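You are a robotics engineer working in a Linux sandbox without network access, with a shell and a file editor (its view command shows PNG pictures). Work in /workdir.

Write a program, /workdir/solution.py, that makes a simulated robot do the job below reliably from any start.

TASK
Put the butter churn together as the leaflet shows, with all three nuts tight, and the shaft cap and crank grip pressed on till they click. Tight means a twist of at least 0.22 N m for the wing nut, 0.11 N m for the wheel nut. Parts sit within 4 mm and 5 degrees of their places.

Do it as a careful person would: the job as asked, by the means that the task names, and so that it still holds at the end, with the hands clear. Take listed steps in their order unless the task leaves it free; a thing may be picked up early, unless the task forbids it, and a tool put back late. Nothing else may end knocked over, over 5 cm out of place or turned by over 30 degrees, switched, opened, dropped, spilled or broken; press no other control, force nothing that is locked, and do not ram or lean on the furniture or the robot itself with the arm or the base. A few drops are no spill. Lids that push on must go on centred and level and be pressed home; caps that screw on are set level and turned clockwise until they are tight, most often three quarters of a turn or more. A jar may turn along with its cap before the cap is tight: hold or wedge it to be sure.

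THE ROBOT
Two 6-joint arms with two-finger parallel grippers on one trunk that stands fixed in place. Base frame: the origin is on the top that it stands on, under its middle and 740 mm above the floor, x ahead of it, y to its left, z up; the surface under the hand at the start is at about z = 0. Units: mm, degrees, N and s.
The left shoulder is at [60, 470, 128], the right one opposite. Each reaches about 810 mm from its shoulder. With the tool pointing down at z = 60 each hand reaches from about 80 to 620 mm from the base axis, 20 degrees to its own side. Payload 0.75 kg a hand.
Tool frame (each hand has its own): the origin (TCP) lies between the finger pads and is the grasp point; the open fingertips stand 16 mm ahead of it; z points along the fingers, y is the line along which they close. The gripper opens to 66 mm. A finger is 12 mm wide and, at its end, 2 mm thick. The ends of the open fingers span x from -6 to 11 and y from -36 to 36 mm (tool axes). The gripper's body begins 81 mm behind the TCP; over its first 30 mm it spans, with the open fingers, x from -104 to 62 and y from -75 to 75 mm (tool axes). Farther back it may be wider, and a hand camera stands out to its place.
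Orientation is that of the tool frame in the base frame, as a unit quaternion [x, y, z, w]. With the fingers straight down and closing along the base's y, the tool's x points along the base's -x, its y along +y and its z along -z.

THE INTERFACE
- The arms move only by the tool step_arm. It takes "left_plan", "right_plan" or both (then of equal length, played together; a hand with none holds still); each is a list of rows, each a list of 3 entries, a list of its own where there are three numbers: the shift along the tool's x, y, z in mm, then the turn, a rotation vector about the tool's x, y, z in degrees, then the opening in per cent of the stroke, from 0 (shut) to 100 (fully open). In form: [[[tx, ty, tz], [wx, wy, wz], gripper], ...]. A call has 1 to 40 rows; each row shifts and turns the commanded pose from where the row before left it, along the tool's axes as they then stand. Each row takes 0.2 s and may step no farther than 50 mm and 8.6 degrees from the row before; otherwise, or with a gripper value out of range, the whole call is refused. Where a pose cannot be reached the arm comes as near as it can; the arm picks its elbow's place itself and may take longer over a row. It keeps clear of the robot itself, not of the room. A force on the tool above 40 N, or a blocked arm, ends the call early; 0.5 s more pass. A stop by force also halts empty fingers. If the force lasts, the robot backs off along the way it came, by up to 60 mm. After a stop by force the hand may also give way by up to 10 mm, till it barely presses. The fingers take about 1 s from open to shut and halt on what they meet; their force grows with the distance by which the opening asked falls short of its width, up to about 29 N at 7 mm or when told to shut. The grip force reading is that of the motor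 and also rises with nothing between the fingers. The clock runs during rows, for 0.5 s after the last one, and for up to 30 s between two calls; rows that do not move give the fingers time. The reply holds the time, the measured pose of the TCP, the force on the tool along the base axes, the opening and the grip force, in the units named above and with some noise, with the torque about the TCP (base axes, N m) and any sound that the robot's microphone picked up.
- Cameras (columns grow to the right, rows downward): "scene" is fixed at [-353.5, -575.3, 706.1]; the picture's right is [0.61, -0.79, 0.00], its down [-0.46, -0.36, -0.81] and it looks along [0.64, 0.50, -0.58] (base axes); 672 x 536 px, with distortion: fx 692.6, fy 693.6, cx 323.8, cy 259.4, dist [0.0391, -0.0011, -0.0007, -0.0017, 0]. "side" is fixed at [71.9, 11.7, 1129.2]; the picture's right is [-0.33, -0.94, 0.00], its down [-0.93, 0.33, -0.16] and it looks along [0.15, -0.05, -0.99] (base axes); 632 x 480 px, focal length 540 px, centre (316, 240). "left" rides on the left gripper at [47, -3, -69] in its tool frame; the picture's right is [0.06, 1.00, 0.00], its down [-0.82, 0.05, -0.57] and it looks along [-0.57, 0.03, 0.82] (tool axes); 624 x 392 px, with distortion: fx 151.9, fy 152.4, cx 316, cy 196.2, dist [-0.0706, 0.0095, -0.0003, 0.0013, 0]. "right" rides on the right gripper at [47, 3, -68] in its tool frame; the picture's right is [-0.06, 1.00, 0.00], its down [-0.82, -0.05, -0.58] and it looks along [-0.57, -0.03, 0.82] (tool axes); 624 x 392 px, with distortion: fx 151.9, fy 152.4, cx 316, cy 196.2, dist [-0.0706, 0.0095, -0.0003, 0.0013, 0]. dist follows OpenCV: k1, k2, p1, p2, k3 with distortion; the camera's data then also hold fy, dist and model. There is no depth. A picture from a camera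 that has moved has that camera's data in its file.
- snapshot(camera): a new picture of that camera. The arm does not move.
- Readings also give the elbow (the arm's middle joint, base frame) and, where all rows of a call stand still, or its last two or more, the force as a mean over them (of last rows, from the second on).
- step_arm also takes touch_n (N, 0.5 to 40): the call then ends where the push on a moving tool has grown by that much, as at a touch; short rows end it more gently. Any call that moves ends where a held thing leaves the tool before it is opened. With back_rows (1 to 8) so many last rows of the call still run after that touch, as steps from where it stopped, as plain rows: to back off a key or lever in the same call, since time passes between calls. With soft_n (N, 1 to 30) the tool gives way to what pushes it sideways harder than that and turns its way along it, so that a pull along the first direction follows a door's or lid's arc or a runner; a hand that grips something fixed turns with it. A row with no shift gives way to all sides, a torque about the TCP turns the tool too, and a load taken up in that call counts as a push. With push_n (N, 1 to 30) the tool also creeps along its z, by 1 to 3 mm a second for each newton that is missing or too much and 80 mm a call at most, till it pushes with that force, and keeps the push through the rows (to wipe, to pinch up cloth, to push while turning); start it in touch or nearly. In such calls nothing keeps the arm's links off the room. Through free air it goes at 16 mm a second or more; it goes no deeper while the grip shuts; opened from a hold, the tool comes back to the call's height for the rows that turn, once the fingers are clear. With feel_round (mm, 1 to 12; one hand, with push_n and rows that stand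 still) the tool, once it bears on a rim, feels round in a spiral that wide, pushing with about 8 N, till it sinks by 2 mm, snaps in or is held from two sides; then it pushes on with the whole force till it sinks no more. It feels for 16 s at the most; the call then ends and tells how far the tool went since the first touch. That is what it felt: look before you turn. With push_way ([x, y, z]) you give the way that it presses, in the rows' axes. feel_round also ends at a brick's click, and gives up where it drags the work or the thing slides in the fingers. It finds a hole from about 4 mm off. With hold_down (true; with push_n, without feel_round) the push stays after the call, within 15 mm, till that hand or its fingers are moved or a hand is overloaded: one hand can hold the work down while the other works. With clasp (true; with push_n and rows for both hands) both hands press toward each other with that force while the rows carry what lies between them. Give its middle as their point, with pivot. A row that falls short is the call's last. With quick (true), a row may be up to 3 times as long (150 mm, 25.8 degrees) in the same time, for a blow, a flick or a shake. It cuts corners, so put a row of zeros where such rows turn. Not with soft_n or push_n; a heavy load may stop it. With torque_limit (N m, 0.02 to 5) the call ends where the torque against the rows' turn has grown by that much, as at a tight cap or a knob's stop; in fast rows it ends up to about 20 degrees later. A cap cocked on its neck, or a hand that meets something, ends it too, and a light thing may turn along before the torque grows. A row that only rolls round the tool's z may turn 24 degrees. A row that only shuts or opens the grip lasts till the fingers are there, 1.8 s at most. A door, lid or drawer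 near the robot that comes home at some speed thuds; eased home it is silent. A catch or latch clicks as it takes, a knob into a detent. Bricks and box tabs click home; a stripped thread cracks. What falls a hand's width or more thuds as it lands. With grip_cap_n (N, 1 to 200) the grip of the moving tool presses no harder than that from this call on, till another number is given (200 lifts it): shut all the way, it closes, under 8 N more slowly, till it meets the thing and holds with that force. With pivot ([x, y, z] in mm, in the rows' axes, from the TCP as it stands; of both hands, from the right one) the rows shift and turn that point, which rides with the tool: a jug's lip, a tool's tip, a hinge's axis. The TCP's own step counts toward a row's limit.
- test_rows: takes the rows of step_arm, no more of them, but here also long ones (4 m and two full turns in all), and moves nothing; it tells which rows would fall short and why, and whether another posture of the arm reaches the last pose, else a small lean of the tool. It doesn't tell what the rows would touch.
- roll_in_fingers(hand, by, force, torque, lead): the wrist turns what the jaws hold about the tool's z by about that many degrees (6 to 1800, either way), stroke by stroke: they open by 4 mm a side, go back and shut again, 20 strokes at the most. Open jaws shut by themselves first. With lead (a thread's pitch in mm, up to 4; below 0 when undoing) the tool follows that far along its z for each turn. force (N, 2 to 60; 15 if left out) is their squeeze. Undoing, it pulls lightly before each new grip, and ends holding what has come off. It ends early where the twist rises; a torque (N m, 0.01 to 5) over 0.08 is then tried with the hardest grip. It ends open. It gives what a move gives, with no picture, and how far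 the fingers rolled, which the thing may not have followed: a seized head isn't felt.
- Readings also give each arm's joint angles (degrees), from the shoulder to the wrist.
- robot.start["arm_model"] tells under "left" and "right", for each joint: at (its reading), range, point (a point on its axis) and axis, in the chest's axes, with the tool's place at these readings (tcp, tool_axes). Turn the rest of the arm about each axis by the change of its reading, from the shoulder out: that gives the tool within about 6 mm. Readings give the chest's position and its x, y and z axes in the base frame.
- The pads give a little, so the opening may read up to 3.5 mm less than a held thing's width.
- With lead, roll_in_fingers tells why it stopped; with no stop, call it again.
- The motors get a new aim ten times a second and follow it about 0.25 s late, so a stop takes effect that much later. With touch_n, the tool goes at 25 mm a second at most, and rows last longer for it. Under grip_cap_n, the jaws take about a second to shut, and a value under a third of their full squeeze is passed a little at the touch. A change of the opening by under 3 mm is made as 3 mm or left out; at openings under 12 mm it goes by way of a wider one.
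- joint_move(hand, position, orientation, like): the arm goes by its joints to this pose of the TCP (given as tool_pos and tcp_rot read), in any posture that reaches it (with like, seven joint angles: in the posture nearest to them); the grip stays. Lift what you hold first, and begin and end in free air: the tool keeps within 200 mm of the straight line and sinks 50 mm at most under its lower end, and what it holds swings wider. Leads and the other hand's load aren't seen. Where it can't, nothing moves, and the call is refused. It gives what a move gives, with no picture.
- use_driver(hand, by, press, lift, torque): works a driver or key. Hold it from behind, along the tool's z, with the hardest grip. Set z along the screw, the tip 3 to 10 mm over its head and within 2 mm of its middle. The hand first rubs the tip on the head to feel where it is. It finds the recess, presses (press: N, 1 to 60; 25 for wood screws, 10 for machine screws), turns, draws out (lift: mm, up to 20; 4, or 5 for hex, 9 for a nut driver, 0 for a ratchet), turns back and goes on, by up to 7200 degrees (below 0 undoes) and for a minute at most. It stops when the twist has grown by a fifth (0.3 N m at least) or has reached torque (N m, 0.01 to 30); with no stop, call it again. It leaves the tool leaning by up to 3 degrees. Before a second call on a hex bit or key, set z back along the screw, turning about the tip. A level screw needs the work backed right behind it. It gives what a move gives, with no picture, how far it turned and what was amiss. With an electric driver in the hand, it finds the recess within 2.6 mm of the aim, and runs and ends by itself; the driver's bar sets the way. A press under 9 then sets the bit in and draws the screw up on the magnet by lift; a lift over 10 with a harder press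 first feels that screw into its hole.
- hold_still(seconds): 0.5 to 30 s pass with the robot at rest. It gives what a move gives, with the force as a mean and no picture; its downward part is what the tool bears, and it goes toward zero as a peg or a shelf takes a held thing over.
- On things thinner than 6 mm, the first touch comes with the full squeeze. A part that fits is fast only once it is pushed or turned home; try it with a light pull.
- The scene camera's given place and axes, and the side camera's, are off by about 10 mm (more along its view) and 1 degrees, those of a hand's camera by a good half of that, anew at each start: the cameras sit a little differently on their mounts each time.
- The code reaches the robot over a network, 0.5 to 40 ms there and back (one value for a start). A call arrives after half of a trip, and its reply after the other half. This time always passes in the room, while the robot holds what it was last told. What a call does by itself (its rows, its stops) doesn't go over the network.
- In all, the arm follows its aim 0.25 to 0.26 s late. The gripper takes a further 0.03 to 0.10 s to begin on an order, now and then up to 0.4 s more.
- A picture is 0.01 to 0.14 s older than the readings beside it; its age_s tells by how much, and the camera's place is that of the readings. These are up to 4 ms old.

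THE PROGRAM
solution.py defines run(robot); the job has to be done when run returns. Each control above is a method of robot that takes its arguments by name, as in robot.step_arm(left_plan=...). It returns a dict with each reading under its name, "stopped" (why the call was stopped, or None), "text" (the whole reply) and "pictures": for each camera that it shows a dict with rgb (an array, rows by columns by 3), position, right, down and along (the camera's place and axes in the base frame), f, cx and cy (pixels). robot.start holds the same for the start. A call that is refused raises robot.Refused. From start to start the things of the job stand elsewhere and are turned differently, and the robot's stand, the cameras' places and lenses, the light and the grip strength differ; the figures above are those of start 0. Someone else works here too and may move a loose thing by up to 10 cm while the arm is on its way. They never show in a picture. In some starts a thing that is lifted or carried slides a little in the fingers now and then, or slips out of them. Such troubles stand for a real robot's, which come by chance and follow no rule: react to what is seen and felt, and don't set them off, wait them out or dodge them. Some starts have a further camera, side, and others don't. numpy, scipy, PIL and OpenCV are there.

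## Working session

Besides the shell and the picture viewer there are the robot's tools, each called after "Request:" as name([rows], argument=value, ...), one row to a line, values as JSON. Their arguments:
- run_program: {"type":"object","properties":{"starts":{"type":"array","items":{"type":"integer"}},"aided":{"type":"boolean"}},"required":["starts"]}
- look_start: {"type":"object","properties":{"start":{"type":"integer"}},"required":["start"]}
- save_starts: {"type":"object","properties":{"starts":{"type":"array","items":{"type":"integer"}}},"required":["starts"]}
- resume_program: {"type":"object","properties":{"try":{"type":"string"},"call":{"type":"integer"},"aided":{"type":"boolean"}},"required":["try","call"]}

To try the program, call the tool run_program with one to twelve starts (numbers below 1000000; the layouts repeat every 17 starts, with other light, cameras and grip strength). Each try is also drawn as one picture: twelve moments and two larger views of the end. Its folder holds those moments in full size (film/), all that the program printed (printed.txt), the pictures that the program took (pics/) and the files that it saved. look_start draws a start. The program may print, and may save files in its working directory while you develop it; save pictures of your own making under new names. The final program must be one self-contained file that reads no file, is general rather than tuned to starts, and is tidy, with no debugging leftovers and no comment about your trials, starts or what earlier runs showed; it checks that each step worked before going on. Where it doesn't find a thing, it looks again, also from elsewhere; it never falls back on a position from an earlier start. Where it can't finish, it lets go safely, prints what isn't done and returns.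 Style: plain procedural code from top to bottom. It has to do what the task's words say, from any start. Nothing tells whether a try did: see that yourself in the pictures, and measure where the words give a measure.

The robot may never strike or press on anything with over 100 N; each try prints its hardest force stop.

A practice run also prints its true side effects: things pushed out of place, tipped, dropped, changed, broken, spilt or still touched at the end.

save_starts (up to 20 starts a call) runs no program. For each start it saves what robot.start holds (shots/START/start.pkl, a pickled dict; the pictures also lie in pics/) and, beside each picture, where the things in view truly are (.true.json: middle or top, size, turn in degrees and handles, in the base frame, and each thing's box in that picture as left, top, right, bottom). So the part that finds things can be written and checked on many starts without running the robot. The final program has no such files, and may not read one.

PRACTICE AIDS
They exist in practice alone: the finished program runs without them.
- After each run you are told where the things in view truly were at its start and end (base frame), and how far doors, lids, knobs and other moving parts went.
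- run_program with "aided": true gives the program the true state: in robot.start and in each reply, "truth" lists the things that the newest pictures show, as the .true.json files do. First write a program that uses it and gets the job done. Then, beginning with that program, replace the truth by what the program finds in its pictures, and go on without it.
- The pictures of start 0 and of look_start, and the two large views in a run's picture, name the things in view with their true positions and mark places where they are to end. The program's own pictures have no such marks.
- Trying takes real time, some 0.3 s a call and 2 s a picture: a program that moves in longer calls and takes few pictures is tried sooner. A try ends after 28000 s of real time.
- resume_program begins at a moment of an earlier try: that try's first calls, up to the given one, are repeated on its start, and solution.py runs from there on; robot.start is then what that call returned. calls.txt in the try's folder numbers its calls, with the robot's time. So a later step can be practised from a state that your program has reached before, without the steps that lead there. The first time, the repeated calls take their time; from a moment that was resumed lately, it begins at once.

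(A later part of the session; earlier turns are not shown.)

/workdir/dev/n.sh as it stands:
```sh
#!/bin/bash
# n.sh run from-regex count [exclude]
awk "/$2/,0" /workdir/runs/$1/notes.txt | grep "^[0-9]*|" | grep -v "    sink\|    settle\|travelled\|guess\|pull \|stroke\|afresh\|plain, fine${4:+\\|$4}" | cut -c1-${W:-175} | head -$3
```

Request:
run_program(starts=[59,60,61,62,63,64,65,66,67,68,69,72], aided=true)

```text
start 59: the program ran to its end; ended at 3949 s after 2155 calls; force stops 0; side effects: none; picture: runs/047_start59/film.png
truly, at the start (base frame, mm): churn base middle [320.0, -46.0, 74.0], turned -89.0 degrees; churn jar middle [303.0, 142.0, 56.0], turned -174.0 degrees; churn shaft middle [400.0, 130.0, 83.0], turned -90.0 degrees; churn paddle middle [289.0, 365.0, 15.0], turned 125.0 degrees; churn paddle middle [440.0, 322.0, 15.0], turned 149.0 degrees; seal ring middle [120.0, 146.0, 7.0], turned -3.0 degrees; churn lid middle [100.0, -265.0, 28.0], turned -176.0 degrees; small pinion middle [414.0, -403.0, 8.0], turned -137.0 degrees; spacer bush middle [458.0, -268.0, 6.0], turned -93.0 degrees; crank wheel middle [300.0, -217.0, 14.0], turned -113.0 degrees; cork stopper middle [393.0, -201.0, 13.0], turned -33.0 degrees; wing nut middle [91.0, -32.0, 8.0], turned -45.0 degrees; wing nut middle [443.0, 57.0, 8.0], turned -83.0 degrees; shaft cap middle [152.0, -35.0, 8.0], turned 137.0 degrees; wheel nut middle [407.0, -519.0, 11.0], turned 162.0 degrees; crank grip middle [191.0, -116.0, 10.0], turned 2.0 degrees
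truly, at the end (base frame, mm): churn base middle [271.0, 72.0, 74.0], turned -72.0 degrees; churn jar middle [270.0, 72.0, 66.0], turned -138.0 degrees; churn shaft middle [270.0, 72.0, 96.0], turned -92.0 degrees; churn paddle middle [270.0, 72.0, 92.0], turned 87.0 degrees; churn paddle middle [270.0, 72.0, 62.0], turned 87.0 degrees; seal ring middle [270.0, 71.0, 118.0], turned 29.0 degrees; churn lid middle [274.0, 74.0, 152.0], turned -72.0 degrees; small pinion middle [270.0, 72.0, 159.0], turned 88.0 degrees; spacer bush middle [319.0, 89.0, 145.0], turned -8.0 degrees; crank wheel middle [319.0, 89.0, 165.0], turned 103.0 degrees; cork stopper middle [239.0, 62.0, 140.0], turned -62.0 degrees; wing nut middle [249.0, 141.0, 149.0], turned 170.0 degrees; wing nut middle [294.0, 4.0, 149.0], turned -109.0 degrees; shaft cap middle [270.0, 73.0, 175.0], turned 136.0 degrees; wheel nut middle [306.0, 36.0, 150.0], turned 58.0 degrees; crank grip middle [191.0, -118.0, 10.0], turned -63.0 degrees
Trying again: the jar has slid in the fingers
Trying again: the wing nut has slipped out of the fingers
Trying again: the wing nut has slid in the fingers
Trying again: the wheel nut is not where it was
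Trying again: the wheel nut has not caught its thread
Trying again: the wheel nut has not caught its thread
Trying again: the wheel nut has not caught its thread
Trying again: the wheel nut is not on its thread
Trying again: the wheel nut is not to be found
FAILED 16 the wheel nut Missing('the wheel nut is not to be found')

start 60: the program ran to its end; ended at 3098 s after 1755 calls; force stops 0; side effects: none; picture: runs/047_start60/film.png
truly, at the start (base frame, mm): churn base middle [330.0, 13.0, 74.0], turned -93.0 degrees; churn jar middle [329.0, 239.0, 56.0], turned -6.0 degrees; churn shaft middle [450.0, 180.0, 83.0], turned -90.0 degrees; churn paddle middle [545.0, 288.0, 15.0], turned -66.0 degrees; churn paddle middle [499.0, 448.0, 15.0], turned 19.0 degrees; seal ring middle [338.0, 422.0, 7.0], turned 133.0 degrees; churn lid middle [302.0, -211.0, 28.0], turned -90.0 degrees; small pinion middle [418.0, -346.0, 8.0], turned 45.0 degrees; spacer bush middle [430.0, -228.0, 6.0], turned 157.0 degrees; crank wheel middle [609.0, -457.0, 14.0], turned 40.0 degrees; cork stopper middle [221.0, 174.0, 13.0], turned 16.0 degrees; wing nut middle [448.0, -28.0, 8.0], turned 122.0 degrees; wing nut middle [511.0, -425.0, 8.0], turned 8.0 degrees; shaft cap middle [200.0, 292.0, 8.0], turned -69.0 degrees; wheel nut middle [594.0, -308.0, 11.0], turned -77.0 degrees; crank grip middle [130.0, -68.0, 10.0], turned 177.0 degrees
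truly, at the end (base frame, mm): churn base middle [295.0, 104.0, 74.0], turned -69.0 degrees; churn jar middle [294.0, 104.0, 66.0], turned -33.0 degrees; churn shaft middle [294.0, 104.0, 96.0], turned -116.0 degrees; churn paddle middle [294.0, 104.0, 62.0], turned -115.0 degrees; churn paddle middle [294.0, 103.0, 92.0], turned -25.0 degrees; seal ring middle [294.0, 103.0, 118.0], turned 92.0 degrees; churn lid middle [297.0, 105.0, 152.0], turned -69.0 degrees; small pinion middle [294.0, 104.0, 159.0], turned 154.0 degrees; crank wheel middle [342.0, 122.0, 165.0], turned 97.0 degrees; cork stopper middle [263.0, 92.0, 140.0], turned 79.0 degrees; wing nut middle [321.0, 37.0, 149.0], turned -88.0 degrees; wing nut middle [270.0, 172.0, 149.0], turned -163.0 degrees; shaft cap middle [294.0, 104.0, 175.0], turned -66.0 degrees; wheel nut middle [342.0, 122.0, 183.0], turned 74.0 degrees; crank grip middle [338.0, 151.0, 188.0], turned 11.0 degrees; poaching cup middle [390.0, 835.0, 24.0], turned -10.0 degrees
Trying again: the wing nut has slid in the fingers
Trying again: the wheel nut has not caught its thread
DONE clock 3098 cpu 141 real 2003

start 61: the program ran to its end; ended at 3029 s after 1649 calls; force stops 0; side effects: none; picture: runs/047_start61/film.png
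truly, at the start (base frame, mm): churn base middle [301.0, 55.0, 74.0], turned -90.0 degrees; churn jar middle [143.0, 214.0, 56.0], turned -127.0 degrees; churn shaft middle [400.0, 230.0, 83.0], turned -90.0 degrees; churn paddle middle [424.0, 323.0, 15.0], turned -173.0 degrees; churn paddle middle [542.0, 480.0, 15.0], turned -96.0 degrees; seal ring middle [238.0, 464.0, 7.0], turned -114.0 degrees; churn lid middle [181.0, -219.0, 28.0], turned 101.0 degrees; small pinion middle [517.0, -230.0, 8.0], turned 139.0 degrees; spacer bush middle [463.0, -183.0, 6.0], turned 35.0 degrees; crank wheel middle [324.0, -475.0, 14.0], turned -88.0 degrees; cork stopper middle [313.0, -153.0, 13.0], turned 122.0 degrees; wing nut middle [473.0, -93.0, 8.0], turned 156.0 degrees; wing nut middle [397.0, 113.0, 8.0], turned 100.0 degrees; shaft cap middle [465.0, 109.0, 8.0], turned -100.0 degrees; wheel nut middle [452.0, -232.0, 11.0], turned -71.0 degrees; crank grip middle [311.0, 269.0, 10.0], turned 43.0 degrees
truly, at the end (base frame, mm): churn base middle [296.0, 95.0, 74.0], turned -74.0 degrees; churn jar middle [296.0, 95.0, 66.0], turned -89.0 degrees; churn shaft middle [296.0, 94.0, 96.0], turned -113.0 degrees; churn paddle middle [296.0, 94.0, 92.0], turned 157.0 degrees; churn paddle middle [296.0, 95.0, 62.0], turned 157.0 degrees; seal ring middle [296.0, 94.0, 118.0], turned 147.0 degrees; churn lid middle [299.0, 95.0, 152.0], turned -75.0 degrees; small pinion middle [296.0, 93.0, 159.0], turned 151.0 degrees; crank wheel middle [345.0, 107.0, 165.0], turned 104.0 degrees; cork stopper middle [264.0, 85.0, 140.0], turned 130.0 degrees; wing nut middle [315.0, 25.0, 149.0], turned 35.0 degrees; wing nut middle [277.0, 164.0, 149.0], turned -169.0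 degrees; shaft cap middle [295.0, 93.0, 175.0], turned -64.0 degrees; wheel nut middle [345.0, 108.0, 183.0], turned 171.0 degrees; crank grip middle [338.0, 135.0, 188.0], turned -66.0 degrees
Trying again: the fingers have not got hold of the wing nut
Trying again: the wing nut is not where it was
Trying again: the fingers do not get round the wing nut
Trying again: the fingers have not got hold of the cap
Trying again: the fingers have not got hold of the cap
DONE clock 3029 cpu 161 real 2073

start 62: the program ran to its end; ended at 2989 s after 1699 calls; force stops 0; side effects: none; picture: runs/047_start62/film.png
truly, at the start (base frame, mm): churn base middle [410.0, 31.0, 74.0], turned -34.0 degrees; churn jar middle [177.0, 107.0, 56.0], turned -80.0 degrees; churn shaft middle [450.0, 180.0, 83.0], turned -90.0 degrees; churn paddle middle [489.0, 403.0, 15.0], turned -82.0 degrees; churn paddle middle [398.0, 275.0, 15.0], turned 169.0 degrees; seal ring middle [214.0, 397.0, 7.0], turned 111.0 degrees; churn lid middle [402.0, -261.0, 28.0], turned -77.0 degrees; small pinion middle [271.0, -158.0, 8.0], turned -90.0 degrees; spacer bush middle [539.0, -442.0, 6.0], turned 167.0 degrees; crank wheel middle [569.0, -306.0, 14.0], turned -41.0 degrees; cork stopper middle [317.0, 236.0, 13.0], turned -98.0 degrees; wing nut middle [129.0, -219.0, 8.0], turned -56.0 degrees; wing nut middle [663.0, -372.0, 8.0], turned 134.0 degrees; shaft cap middle [522.0, 266.0, 8.0], turned 173.0 degrees; wheel nut middle [502.0, -132.0, 11.0], turned 107.0 degrees; crank grip middle [172.0, -101.0, 10.0], turned -97.0 degrees
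truly, at the end (base frame, mm): churn base middle [328.0, 122.0, 74.0], turned -46.0 degrees; churn jar middle [327.0, 120.0, 66.0], turned -65.0 degrees; churn shaft middle [327.0, 121.0, 96.0], turned -119.0 degrees; churn paddle middle [327.0, 121.0, 92.0], turned -119.0 degrees; churn paddle middle [327.0, 121.0, 62.0], turned 151.0 degrees; churn lid middle [329.0, 124.0, 152.0], turned -46.0 degrees; small pinion middle [327.0, 121.0, 159.0], turned -41.0 degrees; spacer bush middle [364.0, 156.0, 145.0], turned -67.0 degrees; crank wheel middle [364.0, 156.0, 165.0], turned 145.0 degrees; cork stopper middle [302.0, 99.0, 140.0], turned 175.0 degrees; wing nut middle [377.0, 70.0, 149.0], turned 99.0 degrees; wing nut middle [278.0, 174.0, 149.0], turned 17.0 degrees; shaft cap middle [326.0, 121.0, 177.0], turned 111.0 degrees; wheel nut middle [364.0, 157.0, 183.0], turned -53.0 degrees; crank grip middle [340.0, 173.0, 188.0], turned 68.0 degrees
Trying again: the cap has slid in the fingers
Trying again: the cap has slid in the fingers
Trying again: the grip has slid in the fingers
DONE clock 2989 cpu 146 real 1978

start 63: the program ran to its end; ended at 2967 s after 1683 calls; force stops 1, the hardest at 41 N; side effects: none; picture: runs/047_start63/film.png
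truly, at the start (base frame, mm): churn base middle [438.0, 29.0, 74.0], turned 124.0 degrees; churn jar middle [203.0, 198.0, 56.0], turned -33.0 degrees; churn shaft middle [450.0, 180.0, 83.0], turned -90.0 degrees; churn paddle middle [549.0, 289.0, 15.0], turned -84.0 degrees; churn paddle middle [539.0, 394.0, 15.0], turned -175.0 degrees; seal ring middle [363.0, 471.0, 7.0], turned -87.0 degrees; churn lid middle [332.0, -246.0, 28.0], turned -87.0 degrees; small pinion middle [353.0, -373.0, 8.0], turned 145.0 degrees; spacer bush middle [435.0, -172.0, 6.0], turned -129.0 degrees; crank wheel middle [388.0, -519.0, 14.0], turned 152.0 degrees; cork stopper middle [215.0, -69.0, 13.0], turned -129.0 degrees; wing nut middle [575.0, -306.0, 8.0], turned -89.0 degrees; wing nut middle [196.0, -185.0, 8.0], turned -15.0 degrees; shaft cap middle [394.0, 210.0, 8.0], turned -44.0 degrees; wheel nut middle [152.0, -121.0, 11.0], turned -68.0 degrees; crank grip middle [335.0, 203.0, 10.0], turned 64.0 degrees
truly, at the end (base frame, mm): churn base middle [338.0, 140.0, 74.0], turned 125.0 degrees; churn jar middle [339.0, 139.0, 66.0], turned -8.0 degrees; churn paddle middle [338.0, 139.0, 62.0], turned 174.0 degrees; churn paddle middle [338.0, 139.0, 92.0], turned 174.0 degrees; seal ring middle [339.0, 138.0, 118.0], turned -125.0 degrees; churn lid middle [340.0, 141.0, 152.0], turned -55.0 degrees; small pinion middle [338.0, 139.0, 159.0], turned -95.0 degrees; spacer bush middle [379.0, 168.0, 145.0], turned -49.0 degrees; crank wheel middle [379.0, 169.0, 165.0], turned -42.0 degrees; cork stopper middle [311.0, 121.0, 140.0], turned 162.0 degrees; wing nut middle [297.0, 199.0, 149.0], turned 15.0 degrees; wing nut middle [379.0, 81.0, 149.0], turned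 85.0 degrees; shaft cap middle [338.0, 139.0, 175.0], turned 97.0 degrees; wheel nut middle [380.0, 168.0, 183.0], turned 84.0 degrees; crank grip middle [401.0, 149.0, 188.0], turned -30.0 degrees; poaching cup middle [390.0, 835.0, 24.0], turned -10.0 degrees
Trying again: the grip has slipped out of the fingers
Trying again: the fingers have not got hold of the cap
Trying again: the wheel nut is not on its thread
DONE clock 2967 cpu 159 real 2011

start 64: the program ran to its end; ended at 2617 s after 1443 calls; force stops 1, the hardest at 40 N; side effects: none; picture: runs/047_start64/film.png
truly, at the start (base frame, mm): churn base middle [262.0, 86.0, 74.0], turned -108.0 degrees; churn jar middle [123.0, 294.0, 56.0], turned 60.0 degrees; churn shaft middle [350.0, 230.0, 83.0], turned -90.0 degrees; churn paddle middle [455.0, 370.0, 15.0], turned 50.0 degrees; churn paddle middle [441.0, 536.0, 15.0], turned 35.0 degrees; seal ring middle [255.0, 452.0, 7.0], turned 18.0 degrees; churn lid middle [155.0, -157.0, 28.0], turned 84.0 degrees; small pinion middle [281.0, -100.0, 8.0], turned 41.0 degrees; spacer bush middle [260.0, -192.0, 6.0], turned -12.0 degrees; crank wheel middle [303.0, -359.0, 14.0], turned -13.0 degrees; cork stopper middle [385.0, -231.0, 13.0], turned 122.0 degrees; wing nut middle [352.0, -149.0, 8.0], turned -160.0 degrees; wing nut middle [455.0, -319.0, 8.0], turned -13.0 degrees; shaft cap middle [221.0, 306.0, 8.0], turned -172.0 degrees; wheel nut middle [457.0, -225.0, 11.0], turned 88.0 degrees; crank grip middle [322.0, 305.0, 10.0], turned -149.0 degrees
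truly, at the end (base frame, mm): churn base middle [257.0, 83.0, 74.0], turned -108.0 degrees; churn jar middle [257.0, 82.0, 66.0], turned 53.0 degrees; churn shaft middle [257.0, 83.0, 96.0], turned -100.0 degrees; churn paddle middle [257.0, 82.0, 62.0], turned -11.0 degrees; churn paddle middle [257.0, 83.0, 92.0], turned -11.0 degrees; seal ring middle [257.0, 81.0, 118.0], turned -26.0 degrees; churn lid middle [260.0, 83.0, 152.0], turned -108.0 degrees; small pinion middle [257.0, 85.0, 159.0], turned 83.0 degrees; spacer bush middle [305.0, 68.0, 145.0], turned -16.0 degrees; crank wheel middle [306.0, 69.0, 165.0], turned -114.0 degrees; cork stopper middle [225.0, 94.0, 140.0], turned 92.0 degrees; wing nut middle [236.0, 14.0, 149.0], turned 83.0 degrees; wing nut middle [279.0, 152.0, 149.0], turned 6.0 degrees; shaft cap middle [257.0, 85.0, 175.0], turned -178.0 degrees; wheel nut middle [306.0, 68.0, 183.0], turned 160.0 degrees; crank grip middle [294.0, 42.0, 188.0], turned -78.0 degrees
Trying again: the jar has slipped out of the fingers
Trying again: the wing nut is not on its thread
DONE clock 2617 cpu 112 real 1704

start 65: the program ran to its end; ended at 3103 s after 1665 calls; force stops 1, the hardest at 42 N; side effects: none; picture: runs/047_start65/film.png
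truly, at the start (base frame, mm): churn base middle [388.0, -123.0, 74.0], turned 77.0 degrees; churn jar middle [184.0, 31.0, 56.0], turned 101.0 degrees; churn shaft middle [450.0, 180.0, 83.0], turned -90.0 degrees; churn paddle middle [451.0, 314.0, 15.0], turned -127.0 degrees; churn paddle middle [406.0, 477.0, 15.0], turned -60.0 degrees; seal ring middle [288.0, 324.0, 7.0], turned -88.0 degrees; churn lid middle [170.0, -140.0, 28.0], turned 87.0 degrees; small pinion middle [404.0, -283.0, 8.0], turned -175.0 degrees; spacer bush middle [551.0, -458.0, 6.0], turned 71.0 degrees; crank wheel middle [267.0, -315.0, 14.0], turned 139.0 degrees; cork stopper middle [523.0, -143.0, 13.0], turned -77.0 degrees; wing nut middle [604.0, -293.0, 8.0], turned 164.0 degrees; wing nut middle [521.0, -238.0, 8.0], turned -126.0 degrees; shaft cap middle [376.0, 160.0, 8.0], turned -24.0 degrees; wheel nut middle [379.0, -363.0, 11.0], turned -147.0 degrees; crank grip middle [238.0, 145.0, 10.0], turned 58.0 degrees
truly, at the end (base frame, mm): churn base middle [287.0, 105.0, 74.0], turned 117.0 degrees; churn jar middle [288.0, 106.0, 66.0], turned 114.0 degrees; churn shaft middle [287.0, 106.0, 96.0], turned -120.0 degrees; churn paddle middle [287.0, 106.0, 92.0], turned 150.0 degrees; churn paddle middle [288.0, 106.0, 62.0], turned -120.0 degrees; seal ring middle [288.0, 105.0, 118.0], turned -102.0 degrees; churn lid middle [289.0, 108.0, 152.0], turned -63.0 degrees; small pinion middle [286.0, 106.0, 159.0], turned -119.0 degrees; crank wheel middle [331.0, 129.0, 165.0], turned -37.0 degrees; cork stopper middle [257.0, 91.0, 140.0], turned -76.0 degrees; wing nut middle [255.0, 170.0, 149.0], turned 177.0 degrees; wing nut middle [319.0, 41.0, 149.0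], turned 49.0 degrees; shaft cap middle [286.0, 107.0, 175.0], turned 63.0 degrees; wheel nut middle [332.0, 129.0, 183.0], turned 79.0 degrees; crank grip middle [355.0, 112.0, 188.0], turned -115.0 degrees
Trying again: the grip is not where it was
Trying again: the fingers have not got hold of the wing nut
DONE clock 3103 cpu 150 real 2037

start 66: the program ran to its end; ended at 2483 s after 1173 calls; force stops 18, the hardest at 75 N; side effects: none; picture: runs/047_start66/film.png
truly, at the start (base frame, mm): churn base middle [221.0, 96.0, 74.0], turned -166.0 degrees; churn jar middle [137.0, 269.0, 56.0], turned -97.0 degrees; churn shaft middle [400.0, 230.0, 83.0], turned -90.0 degrees; churn paddle middle [544.0, 347.0, 15.0], turned -6.0 degrees; churn paddle middle [445.0, 492.0, 15.0], turned 159.0 degrees; seal ring middle [283.0, 311.0, 7.0], turned -161.0 degrees; churn lid middle [331.0, -163.0, 28.0], turned -3.0 degrees; small pinion middle [376.0, -54.0, 8.0], turned -73.0 degrees; spacer bush middle [444.0, -55.0, 6.0], turned 55.0 degrees; crank wheel middle [363.0, -345.0, 14.0], turned -15.0 degrees; cork stopper middle [444.0, 107.0, 13.0], turned -171.0 degrees; wing nut middle [539.0, -238.0, 8.0], turned -147.0 degrees; wing nut middle [390.0, 15.0, 8.0], turned -23.0 degrees; shaft cap middle [431.0, 295.0, 8.0], turned 100.0 degrees; wheel nut middle [500.0, -388.0, 11.0], turned -70.0 degrees; crank grip middle [138.0, -236.0, 10.0], turned 47.0 degrees
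truly, at the end (base frame, mm): churn base middle [221.0, 96.0, 74.0], turned -166.0 degrees; churn jar middle [137.0, 269.0, 56.0], turned -97.0 degrees; churn shaft middle [400.0, 230.0, 83.0], turned 169.0 degrees; churn paddle middle [544.0, 347.0, 15.0], turned -6.0 degrees; churn paddle middle [445.0, 492.0, 15.0], turned 159.0 degrees; seal ring middle [283.0, 311.0, 7.0], turned -161.0 degrees; churn lid middle [331.0, -163.0, 28.0], turned -3.0 degrees; small pinion middle [376.0, -54.0, 8.0], turned -73.0 degrees; spacer bush middle [444.0, -55.0, 6.0], turned 55.0 degrees; crank wheel middle [363.0, -345.0, 14.0], turned -15.0 degrees; cork stopper middle [444.0, 107.0, 13.0], turned -171.0 degrees; wing nut middle [539.0, -238.0, 8.0], turned -147.0 degrees; wing nut middle [390.0, 15.0, 8.0], turned -23.0 degrees; shaft cap middle [431.0, 295.0, 8.0], turned 100.0 degrees; wheel nut middle [500.0, -388.0, 11.0], turned -70.0 degrees; crank grip middle [138.0, -236.0, 10.0], turned 47.0 degrees
Trying again: the holder cannot be made out
Trying again: the holder cannot be made out
Trying again: the holder cannot be made out
Trying again: the holder cannot be made out
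Trying again: the wing nut is not to be found
FAILED 0 finding the parts Missing('the wing nut is not to be found')

start 67: the program ran to its end; ended at 2887 s after 1537 calls; force stops 0; side effects: none; picture: runs/047_start67/film.png
truly, at the start (base frame, mm): churn base middle [360.0, -46.0, 74.0], turned -101.0 degrees; churn jar middle [157.0, 114.0, 56.0], turned -47.0 degrees; churn shaft middle [400.0, 130.0, 83.0], turned -90.0 degrees; churn paddle middle [484.0, 260.0, 15.0], turned -160.0 degrees; churn paddle middle [635.0, 282.0, 15.0], turned -117.0 degrees; seal ring middle [343.0, 438.0, 7.0], turned -66.0 degrees; churn lid middle [295.0, -262.0, 28.0], turned -92.0 degrees; small pinion middle [410.0, -204.0, 8.0], turned -165.0 degrees; spacer bush middle [451.0, -260.0, 6.0], turned 79.0 degrees; crank wheel middle [352.0, -432.0, 14.0], turned -113.0 degrees; cork stopper middle [149.0, -183.0, 13.0], turned 67.0 degrees; wing nut middle [554.0, -368.0, 8.0], turned 130.0 degrees; wing nut middle [403.0, -563.0, 8.0], turned 107.0 degrees; shaft cap middle [257.0, 216.0, 8.0], turned -51.0 degrees; wheel nut middle [145.0, -281.0, 11.0], turned -155.0 degrees; crank grip middle [205.0, -78.0, 10.0], turned -80.0 degrees
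truly, at the end (base frame, mm): churn base middle [322.0, -107.0, 74.0], turned -118.0 degrees; churn jar middle [323.0, -108.0, 66.0], turned -9.0 degrees; churn shaft middle [322.0, -108.0, 96.0], turned -125.0 degrees; churn paddle middle [322.0, -107.0, 62.0], turned 145.0 degrees; churn paddle middle [322.0, -107.0, 92.0], turned -126.0 degrees; seal ring middle [323.0, -107.0, 118.0], turned 2.0 degrees; churn lid middle [325.0, -110.0, 152.0], turned -118.0 degrees; small pinion middle [321.0, -108.0, 159.0], turned -122.0 degrees; spacer bush middle [366.0, -132.0, 145.0], turned 62.0 degrees; crank wheel middle [367.0, -132.0, 165.0], turned -129.0 degrees; cork stopper middle [292.0, -93.0, 140.0], turned -30.0 degrees; wing nut middle [288.0, -171.0, 149.0], turned -177.0 degrees; wing nut middle [356.0, -44.0, 149.0], turned 49.0 degrees; shaft cap middle [322.0, -108.0, 175.0], turned -54.0 degrees; wheel nut middle [367.0, -132.0, 183.0], turned -9.0 degrees; crank grip middle [348.0, -154.0, 188.0], turned 142.0 degrees
Trying again: the fingers do not get round the wing nut
Trying again: the cap has slid in the fingers
DONE clock 2887 cpu 145 real 1838

start 68: the program ran to its end; ended at 866 s after 456 calls; force stops 0; side effects: none; picture: runs/047_start68/film.png
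truly, at the start (base frame, mm): churn base middle [366.0, 4.0, 74.0], turned -93.0 degrees; churn jar middle [367.0, 247.0, 56.0], turned -88.0 degrees; churn shaft middle [450.0, 180.0, 83.0], turned -90.0 degrees; churn paddle middle [484.0, 286.0, 15.0], turned -94.0 degrees; churn paddle middle [241.0, 400.0, 15.0], turned 36.0 degrees; seal ring middle [211.0, 155.0, 7.0], turned 3.0 degrees; churn lid middle [405.0, -249.0, 28.0], turned -103.0 degrees; small pinion middle [361.0, -447.0, 8.0], turned 126.0 degrees; spacer bush middle [532.0, -290.0, 6.0], turned 29.0 degrees; crank wheel middle [112.0, -107.0, 14.0], turned -29.0 degrees; cork stopper middle [478.0, 54.0, 13.0], turned -3.0 degrees; wing nut middle [475.0, 111.0, 8.0], turned 164.0 degrees; wing nut middle [178.0, -346.0, 8.0], turned 129.0 degrees; shaft cap middle [256.0, -29.0, 8.0], turned -74.0 degrees; wheel nut middle [349.0, -382.0, 11.0], turned 96.0 degrees; crank grip middle [409.0, 146.0, 10.0], turned -95.0 degrees
truly, at the end (base frame, mm): churn base middle [311.0, 114.0, 74.0], turned -68.0 degrees; churn jar middle [313.0, 114.0, 66.0], turned -119.0 degrees; churn shaft middle [299.0, 100.0, 88.0], turned 127.0 degrees; churn paddle middle [484.0, 286.0, 15.0], turned -94.0 degrees; churn paddle middle [241.0, 400.0, 15.0], turned 36.0 degrees; seal ring middle [76.0, 200.0, 7.0], turned -15.0 degrees; churn lid middle [405.0, -249.0, 28.0], turned -103.0 degrees; small pinion middle [361.0, -447.0, 8.0], turned 126.0 degrees; spacer bush middle [532.0, -290.0, 6.0], turned 29.0 degrees; crank wheel middle [112.0, -107.0, 14.0], turned -29.0 degrees; cork stopper middle [478.0, 54.0, 13.0], turned -3.0 degrees; wing nut middle [475.0, 111.0, 8.0], turned 164.0 degrees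; wing nut middle [178.0, -346.0, 8.0], turned 129.0 degrees; shaft cap middle [256.0, -29.0, 8.0], turned -74.0 degrees; wheel nut middle [349.0, -382.0, 11.0], turned 96.0 degrees; crank grip middle [403.0, 173.0, 9.0], turned 134.0 degrees
Trying again: the shaft has slid in the fingers
Trying again: the shaft does not sit in its place
FAILED 3 the shaft KeyError('shaft')

start 69: the program ran to its end; ended at 634 s after 337 calls; force stops 0; side effects: none; picture: runs/047_start69/film.png
truly, at the start (base frame, mm): churn base middle [322.0, 83.0, 74.0], turned -91.0 degrees; churn jar middle [165.0, 25.0, 56.0], turned 11.0 degrees; churn shaft middle [400.0, 230.0, 83.0], turned -90.0 degrees; churn paddle middle [415.0, 350.0, 15.0], turned -83.0 degrees; churn paddle middle [120.0, 182.0, 15.0], turned 112.0 degrees; seal ring middle [329.0, 479.0, 7.0], turned -18.0 degrees; churn lid middle [215.0, -184.0, 28.0], turned -121.0 degrees; small pinion middle [454.0, 59.0, 8.0], turned 6.0 degrees; spacer bush middle [322.0, -406.0, 6.0], turned -164.0 degrees; crank wheel middle [392.0, -261.0, 14.0], turned -150.0 degrees; cork stopper middle [319.0, 228.0, 13.0], turned 67.0 degrees; wing nut middle [408.0, -129.0, 8.0], turned 61.0 degrees; wing nut middle [503.0, -363.0, 8.0], turned -71.0 degrees; shaft cap middle [437.0, 121.0, 8.0], turned 0.0 degrees; wheel nut middle [490.0, -255.0, 11.0], turned 15.0 degrees; crank grip middle [419.0, -55.0, 10.0], turned 168.0 degrees
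truly, at the end (base frame, mm): churn base middle [315.0, 97.0, 74.0], turned -86.0 degrees; churn jar middle [315.0, 98.0, 66.0], turned 11.0 degrees; churn shaft middle [304.0, 113.0, 88.0], turned -115.0 degrees; churn paddle middle [415.0, 350.0, 15.0], turned -83.0 degrees; churn paddle middle [120.0, 182.0, 15.0], turned 112.0 degrees; seal ring middle [329.0, 479.0, 7.0], turned -18.0 degrees; churn lid middle [215.0, -184.0, 28.0], turned -121.0 degrees; small pinion middle [341.0, 293.0, 8.0], turned 141.0 degrees; spacer bush middle [322.0, -406.0, 6.0], turned -164.0 degrees; crank wheel middle [392.0, -261.0, 14.0], turned -150.0 degrees; cork stopper middle [319.0, 228.0, 13.0], turned 67.0 degrees; wing nut middle [408.0, -129.0, 8.0], turned 61.0 degrees; wing nut middle [503.0, -363.0, 8.0], turned -71.0 degrees; shaft cap middle [179.0, 255.0, 8.0], turned 0.0 degrees; wheel nut middle [490.0, -255.0, 11.0], turned 15.0 degrees; crank grip middle [257.0, 330.0, 10.0], turned 78.0 degrees
Trying again: the grip has slid in the fingers
Trying again: the shaft does not sit in its place
FAILED 3 the shaft KeyError('shaft')

start 72: the program ran to its end; ended at 2984 s after 1556 calls; force stops 0; side effects: none; picture: runs/047_start72/film.png
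truly, at the start (base frame, mm): churn base middle [274.0, 61.0, 74.0], turned -74.0 degrees; churn jar middle [274.0, 255.0, 56.0], turned 67.0 degrees; churn shaft middle [400.0, 230.0, 83.0], turned -90.0 degrees; churn paddle middle [462.0, 351.0, 15.0], turned -98.0 degrees; churn paddle middle [526.0, 541.0, 15.0], turned -152.0 degrees; seal ring middle [289.0, 564.0, 7.0], turned -7.0 degrees; churn lid middle [181.0, -174.0, 28.0], turned -86.0 degrees; small pinion middle [378.0, -280.0, 8.0], turned 135.0 degrees; spacer bush middle [380.0, -159.0, 6.0], turned 61.0 degrees; crank wheel middle [271.0, -357.0, 14.0], turned 99.0 degrees; cork stopper middle [71.0, 157.0, 13.0], turned -52.0 degrees; wing nut middle [127.0, 53.0, 8.0], turned 42.0 degrees; wing nut middle [450.0, -125.0, 8.0], turned 84.0 degrees; shaft cap middle [317.0, 473.0, 8.0], turned 149.0 degrees; wheel nut middle [425.0, 42.0, 11.0], turned -177.0 degrees; crank grip middle [470.0, 237.0, 10.0], turned 132.0 degrees
truly, at the end (base frame, mm): churn base middle [246.0, 74.0, 74.0], turned -79.0 degrees; churn jar middle [245.0, 73.0, 66.0], turned 54.0 degrees; churn shaft middle [245.0, 74.0, 96.0], turned -104.0 degrees; churn paddle middle [245.0, 74.0, 62.0], turned 165.0 degrees; churn paddle middle [245.0, 73.0, 92.0], turned 166.0 degrees; seal ring middle [244.0, 73.0, 118.0], turned -96.0 degrees; churn lid middle [249.0, 74.0, 152.0], turned -79.0 degrees; small pinion middle [246.0, 73.0, 159.0], turned 166.0 degrees; spacer bush middle [380.0, -159.0, 6.0], turned 61.0 degrees; crank wheel middle [271.0, -357.0, 14.0], turned 99.0 degrees; cork stopper middle [213.0, 67.0, 140.0], turned 54.0 degrees; wing nut middle [232.0, 145.0, 149.0], turned 33.0 degrees;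 wing nut middle [260.0, 3.0, 149.0], turned 81.0 degrees; shaft cap middle [203.0, 93.0, 147.0], turned 136.0 degrees; wheel nut middle [425.0, 42.0, 11.0], turned -177.0 degrees; crank grip middle [471.0, 238.0, 10.0], turned 66.0 degrees
Trying again: the fingers have not got hold of the cap
Trying again: the cap does not go on
Trying again: the cap does not sit in its place
Trying again: the cap cannot be taken
Trying again: the churn is not where it was
Trying again: the churn is not where it was
Trying again: the churn is not where it was
Trying again: the churn is not where it was
Trying again: the churn is not where it was
Trying again: the churn is not where it was
Trying again: the churn is not where it was
FAILED 13 the cap Trouble('the churn is not where it was')
```

```bash
cd /workdir; W=170 dev/n.sh 047_start62 "===== 13" 110 "closely\|in place" | tail -60
```

```text
1239|258 [cp s14 call 1239 clock 2187 real 1467]
1239|258 ===== 14 the spacer clock 2187 cpu 116
1245|260 examine spacer 2 [ 543.32 -442.66    0.  ] [0. 0. 1.] 0.0 0.80 <at(539,-442) z0.0 y167.0 t0>
1245|260 shift spacer right 0 0 [ 543.32 -442.66    0.  ] -> [240. -40.   0.] [0. 0. 1.]
1248|261 hover spacer right 0 0.76
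1254|262 at grasp [-0.97 -0.85  0.37] 0.74
1255|262 shut 17.3 19
1256|263 hold spacer [ 0.06 -0.3   0.09] [ 0.02 -0.04 -0.  ] 0.62
1268|265 set down [1.51 0.83 0.36] [-2.1 -4.2 15.4]
1272|266 rests [241.58 -40.1    0.  ] 0.79 <at(239,-40) z0.0 y-95.0 t0>
1276|268 examine spacer 2 [241.45 -39.9    0.  ] [0. 0. 1.] 100.0 0.82 <at(239,-40) z0.0 y-95.0 t0>
1280|269 hover spacer left 0 0.74
1285|270 at grasp [-0.22 -1.36  0.63] 0.73
1286|270 shut 17.2 19
1287|271 hold spacer [-0.08  0.72 -0.  ] [-0.01 -0.02 -0.  ] 0.51
1294|273 gauge [ 0.22 -0.07  0.  ] miss [-0.17 -0.07  0.49] <rel(0,48) z185.0 y-74.0 t0>
1299|273 entered [ 0.09 -0.27 -5.32] [ 5.9 -5.3  1.7]
1311|273 down [ 1.26  0.45 -0.09] [-1.1  2.3  3.4]
1320|276 churn lid 3 [ 0.35 -0.08  0.  ] 0.27 0.56
1320|276 pinion 155.02 0.30 <rel(-1,-2) z151.0 y-26.0 t0>
1320|276 seated? spacer home [0.19 0.76 0.27] 0.73 high [0.22 0.71 0.36] 0.72 tilt 0.3 <rel(-1,50) z139.0 y-70.0 t0>
1320|276 [cp s15 call 1320 clock 2303 real 1530]
1320|276 ===== 15 the wheel clock 2303 cpu 124
1325|278 pin -1 [0.06 0.06 0.4 ]
1325|278 examine wheel 2 [ 572.99 -306.23    0.  ] [0. 0. 1.] -40.99 0.42 <at(569,-306) z0.0 y-41.0 t0>
1325|278 shift wheel right 0 0 [ 572.99 -306.23    0.  ] -> [160.  20.   0.] [0. 0. 1.]
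1328|279 hover wheel right 0 0.57
1334|280 at grasp [-0.42 -1.18  1.52] 0.59
1335|280 shut 19.7 22
1336|281 hold wheel [ 0.12 -0.22  0.25] [ 0.12  0.03 -0.03] 0.65
1338|282 hold wheel [-0.77  0.08  0.65] [0.03 0.19 4.69] 0.62
1338|282 stayed? 10.26 117.76
1348|283 set down [ 1.64 -0.51 -0.08] [-0.8 -0.4 14.9]
1352|284 rests [161.3   16.98   0.  ] 0.56 <at(159,18) z0.0 y47.0 t0>
1359|286 pin 0 [0.06 0.06 0.58]
1359|286 examine wheel 2 [161.79  16.53   0.  ] [0. 0. 1.] 46.7 0.48 <at(159,18) z0.0 y47.0 t0>
1362|287 hover wheel left 0 0.46
1368|288 at grasp [-0.29 -1.74  0.21] 0.48
1369|288 shut 19.7 22
1370|289 hold wheel [0.17 0.72 0.01] [ 0.04  0.04 -0.42] 0.49
1372|290 hold wheel [-0.89  0.02  0.3 ] [ 0.18  0.27 -5.97] 0.5
1372|290 stayed? 21.84 117.1
1382|291 gauge [-0.02  0.36  0.  ] miss [ 0.2  -0.67 -0.95] <rel(-1,50) z188.0 y137.0 t0>
1385|291 entered [-0.7   0.21 -6.25] [ 7.1 -8.5  1. ]
1392|291   twist 1 6.61 [3.  0.1 7.9]
1393|291   twist 1 6.52 [4.2 0.  8.5]
1394|291   twist 1 6.52 [2.  1.4 8.3]
1399|291   twist -1 -2.79 [ 2.6 -2.9 12.8]
1400|291 down [ 0.79  0.75 -0.29] [0.8 0.7 3.3]
1410|294 churn lid 3 [ 0.51 -0.27  0.  ] -0.37 0.54
1410|294 pinion 144.33 0.32 <rel(0,-1) z151.0 y-36.0 t0>
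1410|294 seated? wheel home [0.04 1.43 0.28] 0.50 high [0.02 1.43 0.31] 0.50 tilt 0.3 <rel(-1,50) z151.0 y142.0 t0>
1410|294 [cp s16 call 1410 clock 2447 real 1619]
1410|294 ===== 16 the wheel nut clock 2447 cpu 132
1415|296 examine wheel nut 2 [ 504.6  -133.35    0.  ] [0. 0. 1.] 7.36 0.43 <at(502,-132) z0.0 y107.0 t0>
1415|296 shift wheel nut right 0 0 [ 504.6  -133.35    0.  ] -> [240. -40.   0.] [0. 0. 1.]
1418|297 hover wheel nut right 0 0.45
1425|298 at grasp [ 0.1  -0.27  0.11] 0.49
1426|298 shut 22.2 22.6
1427|299 hold wheel nut [-0.45 -0.52  0.03] [-0.05 -0.   -0.1 ] 0.37
```

```bash
cd /workdir; cat dev/n.sh; for s in 60 61 63 64 65 67; do echo == $s; awk '/===== 13/,/===== 14/' runs/047_start$s/notes.txt | grep -i "press\|heard\|seated\|down\|entered" | cut -c1-190 | tail -12; done
```

```text
#!/bin/bash
# n.sh run from-regex count [exclude]
awk "/$2/,0" /workdir/runs/$1/notes.txt | grep "^[0-9]*|" | grep -v "    sink\|    settle\|travelled\|guess\|pull \|stroke\|afresh\|plain, fine${4:+\\|$4}" | cut -c1-${W:-175} | head -$3
== 60
1261|244 entered [ 0.32 -0.93 -5.15] [ 4.4 -6.4  6.9]
1262|244 down [ 0.32 -0.93  1.35] [ 1.7 -2.2  3.5]
1272|244 press [ 0.48  0.52 -0.27] [ 0.9 -1.6  2.4] 0
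1273|244 press [ 0.57  0.52 -0.47] [ 2.7 -5.7  8.6] 0
1274|244 HEARD heard: snap
1274|244 press [ 0.09  0.39 -0.9 ] [ 2.4 -6.4 11.5] 1
1282|247 seated? cap home [-0.18  0.18  0.18] 0.67 high [-0.21  0.09  0.19] 0.67 tilt 0.3 <rel(-0,-1) z168.0 y-69.0 t0>
== 61
1286|270 entered [-0.75 -0.19 -5.51] [ 6.1 -9.8  2.1]
1289|270 down [-0.4  -0.8   0.69] [ 0.4  2.1 -0.9]
1297|270 press [-0.91  0.26  0.76] [ 3.  -3.   6.4] 0
1298|270 press [-1.21  0.66  0.56] [ 1.6 -2.3  7.8] 0
1299|270 HEARD heard: snap
1299|270 press [-0.8   0.85 -0.13] [ 4.5 -7.  13.1] 1
1308|273 seated? cap home [-0.27  0.49  0.71] 0.65 high [-0.31  0.35  0.76] 0.65 tilt 0.5 <rel(1,-0) z168.0 y-71.0 t0>
== 63
1224|262 entered [ 0.12 -0.19 -5.39] [ 5.8 -6.6  2.9]
1227|262 down [ 0.17 -0.3   0.74] [ 1.2 -0.7  1.7]
1235|262 press [-1.02  0.41  0.72] [ 2.7 -4.9  5.4] 0
1236|262 press [-1.22  1.51  0.64] [ 1.5 -1.4  6.3] 0
1237|262 HEARD heard: snap
1237|262 press [-0.91  1.51 -0.53] [ 2.8 -3.8 10.1] 1
1246|265 seated? cap home [-0.7   0.51  0.45] 0.65 high [-0.57  0.58  0.99] 0.67 tilt 0.5 <rel(0,1) z168.0 y90.0 t0>
== 64
1078|213 entered [-0.15  0.11 -5.35] [ 2.5 -5.8  2.7]
1081|213 down [-0.01 -0.21  0.91] [-0.6  2.2  1.8]
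1089|213 press [-0.81 -0.7   0.11] [ 3.9 -6.4  6.3] 0
1090|213 press [-1.12 -0.6   0.01] [ 3.1 -4.9  8.5] 0
1091|213 HEARD heard: snap
1091|213 press [-2.01 -0.54 -0.91] [ 2.7 -5.3 10.4] 1
1100|216 seated? cap home [-0.15 -0.06 -0.5 ] 0.70 high [-0.12 -0.22 -0.44] 0.71 tilt 0.5 <rel(0,0) z168.0 y179.0 t1>
== 65
1280|262 entered [-0.25 -0.05 -5.51] [ 5.5 -7.7  1. ]
1284|262 down [-0.05 -0.78  0.43] [0.3 1.6 2. ]
1295|262 press [-0.83  0.19  1.66] [ 5.2 -6.7  6.1] 0
1296|262 press [-1.13  0.78  1.16] [ 1.3 -0.7  5.5] 0
1297|262 press [-1.42  0.78  0.97] [ 3.6 -4.4  9.4] 0
1298|262 HEARD heard: snap
1298|262 press [-1.22  0.48  0.07] [ 2.9 -3.  12.7] 1
1306|265 seated? cap home [-0.9   0.91  0.61] 0.68 high [-0.82  0.88  0.7 ] 0.69 tilt 0.4 <rel(2,0) z168.0 y62.0 t1>
== 67
1126|223 set down [-0.52 -1.16 -0.58] [-1.5  3.5 10.3]
1173|234 entered [ 0.26 -0.45 -5.51] [4.8 7.5 2.8]
1176|234 down [ 0.41 -0.72  0.75] [-1.  -0.5 -1. ]
1187|234 press [-1.07 -1.54  0.55] [1.  0.8 1.7] 0
1188|234 press [-0.56 -0.74  0.45] [2.1 3.8 6.5] 0
1189|234 press [-1.06 -1.03  0.28] [1.4 2.6 8.7] 0
1190|234 HEARD heard: snap
1190|234 press [-0.67 -1.12 -0.61] [ 3.   4.7 12.9] 1
1198|237 seated? cap home [-0.46  0.14 -0.41] 0.67 high [-0.45  0.21 -0.38] 0.67 tilt 0.2 <rel(1,-1) z168.0 y-47.0 t1>
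```

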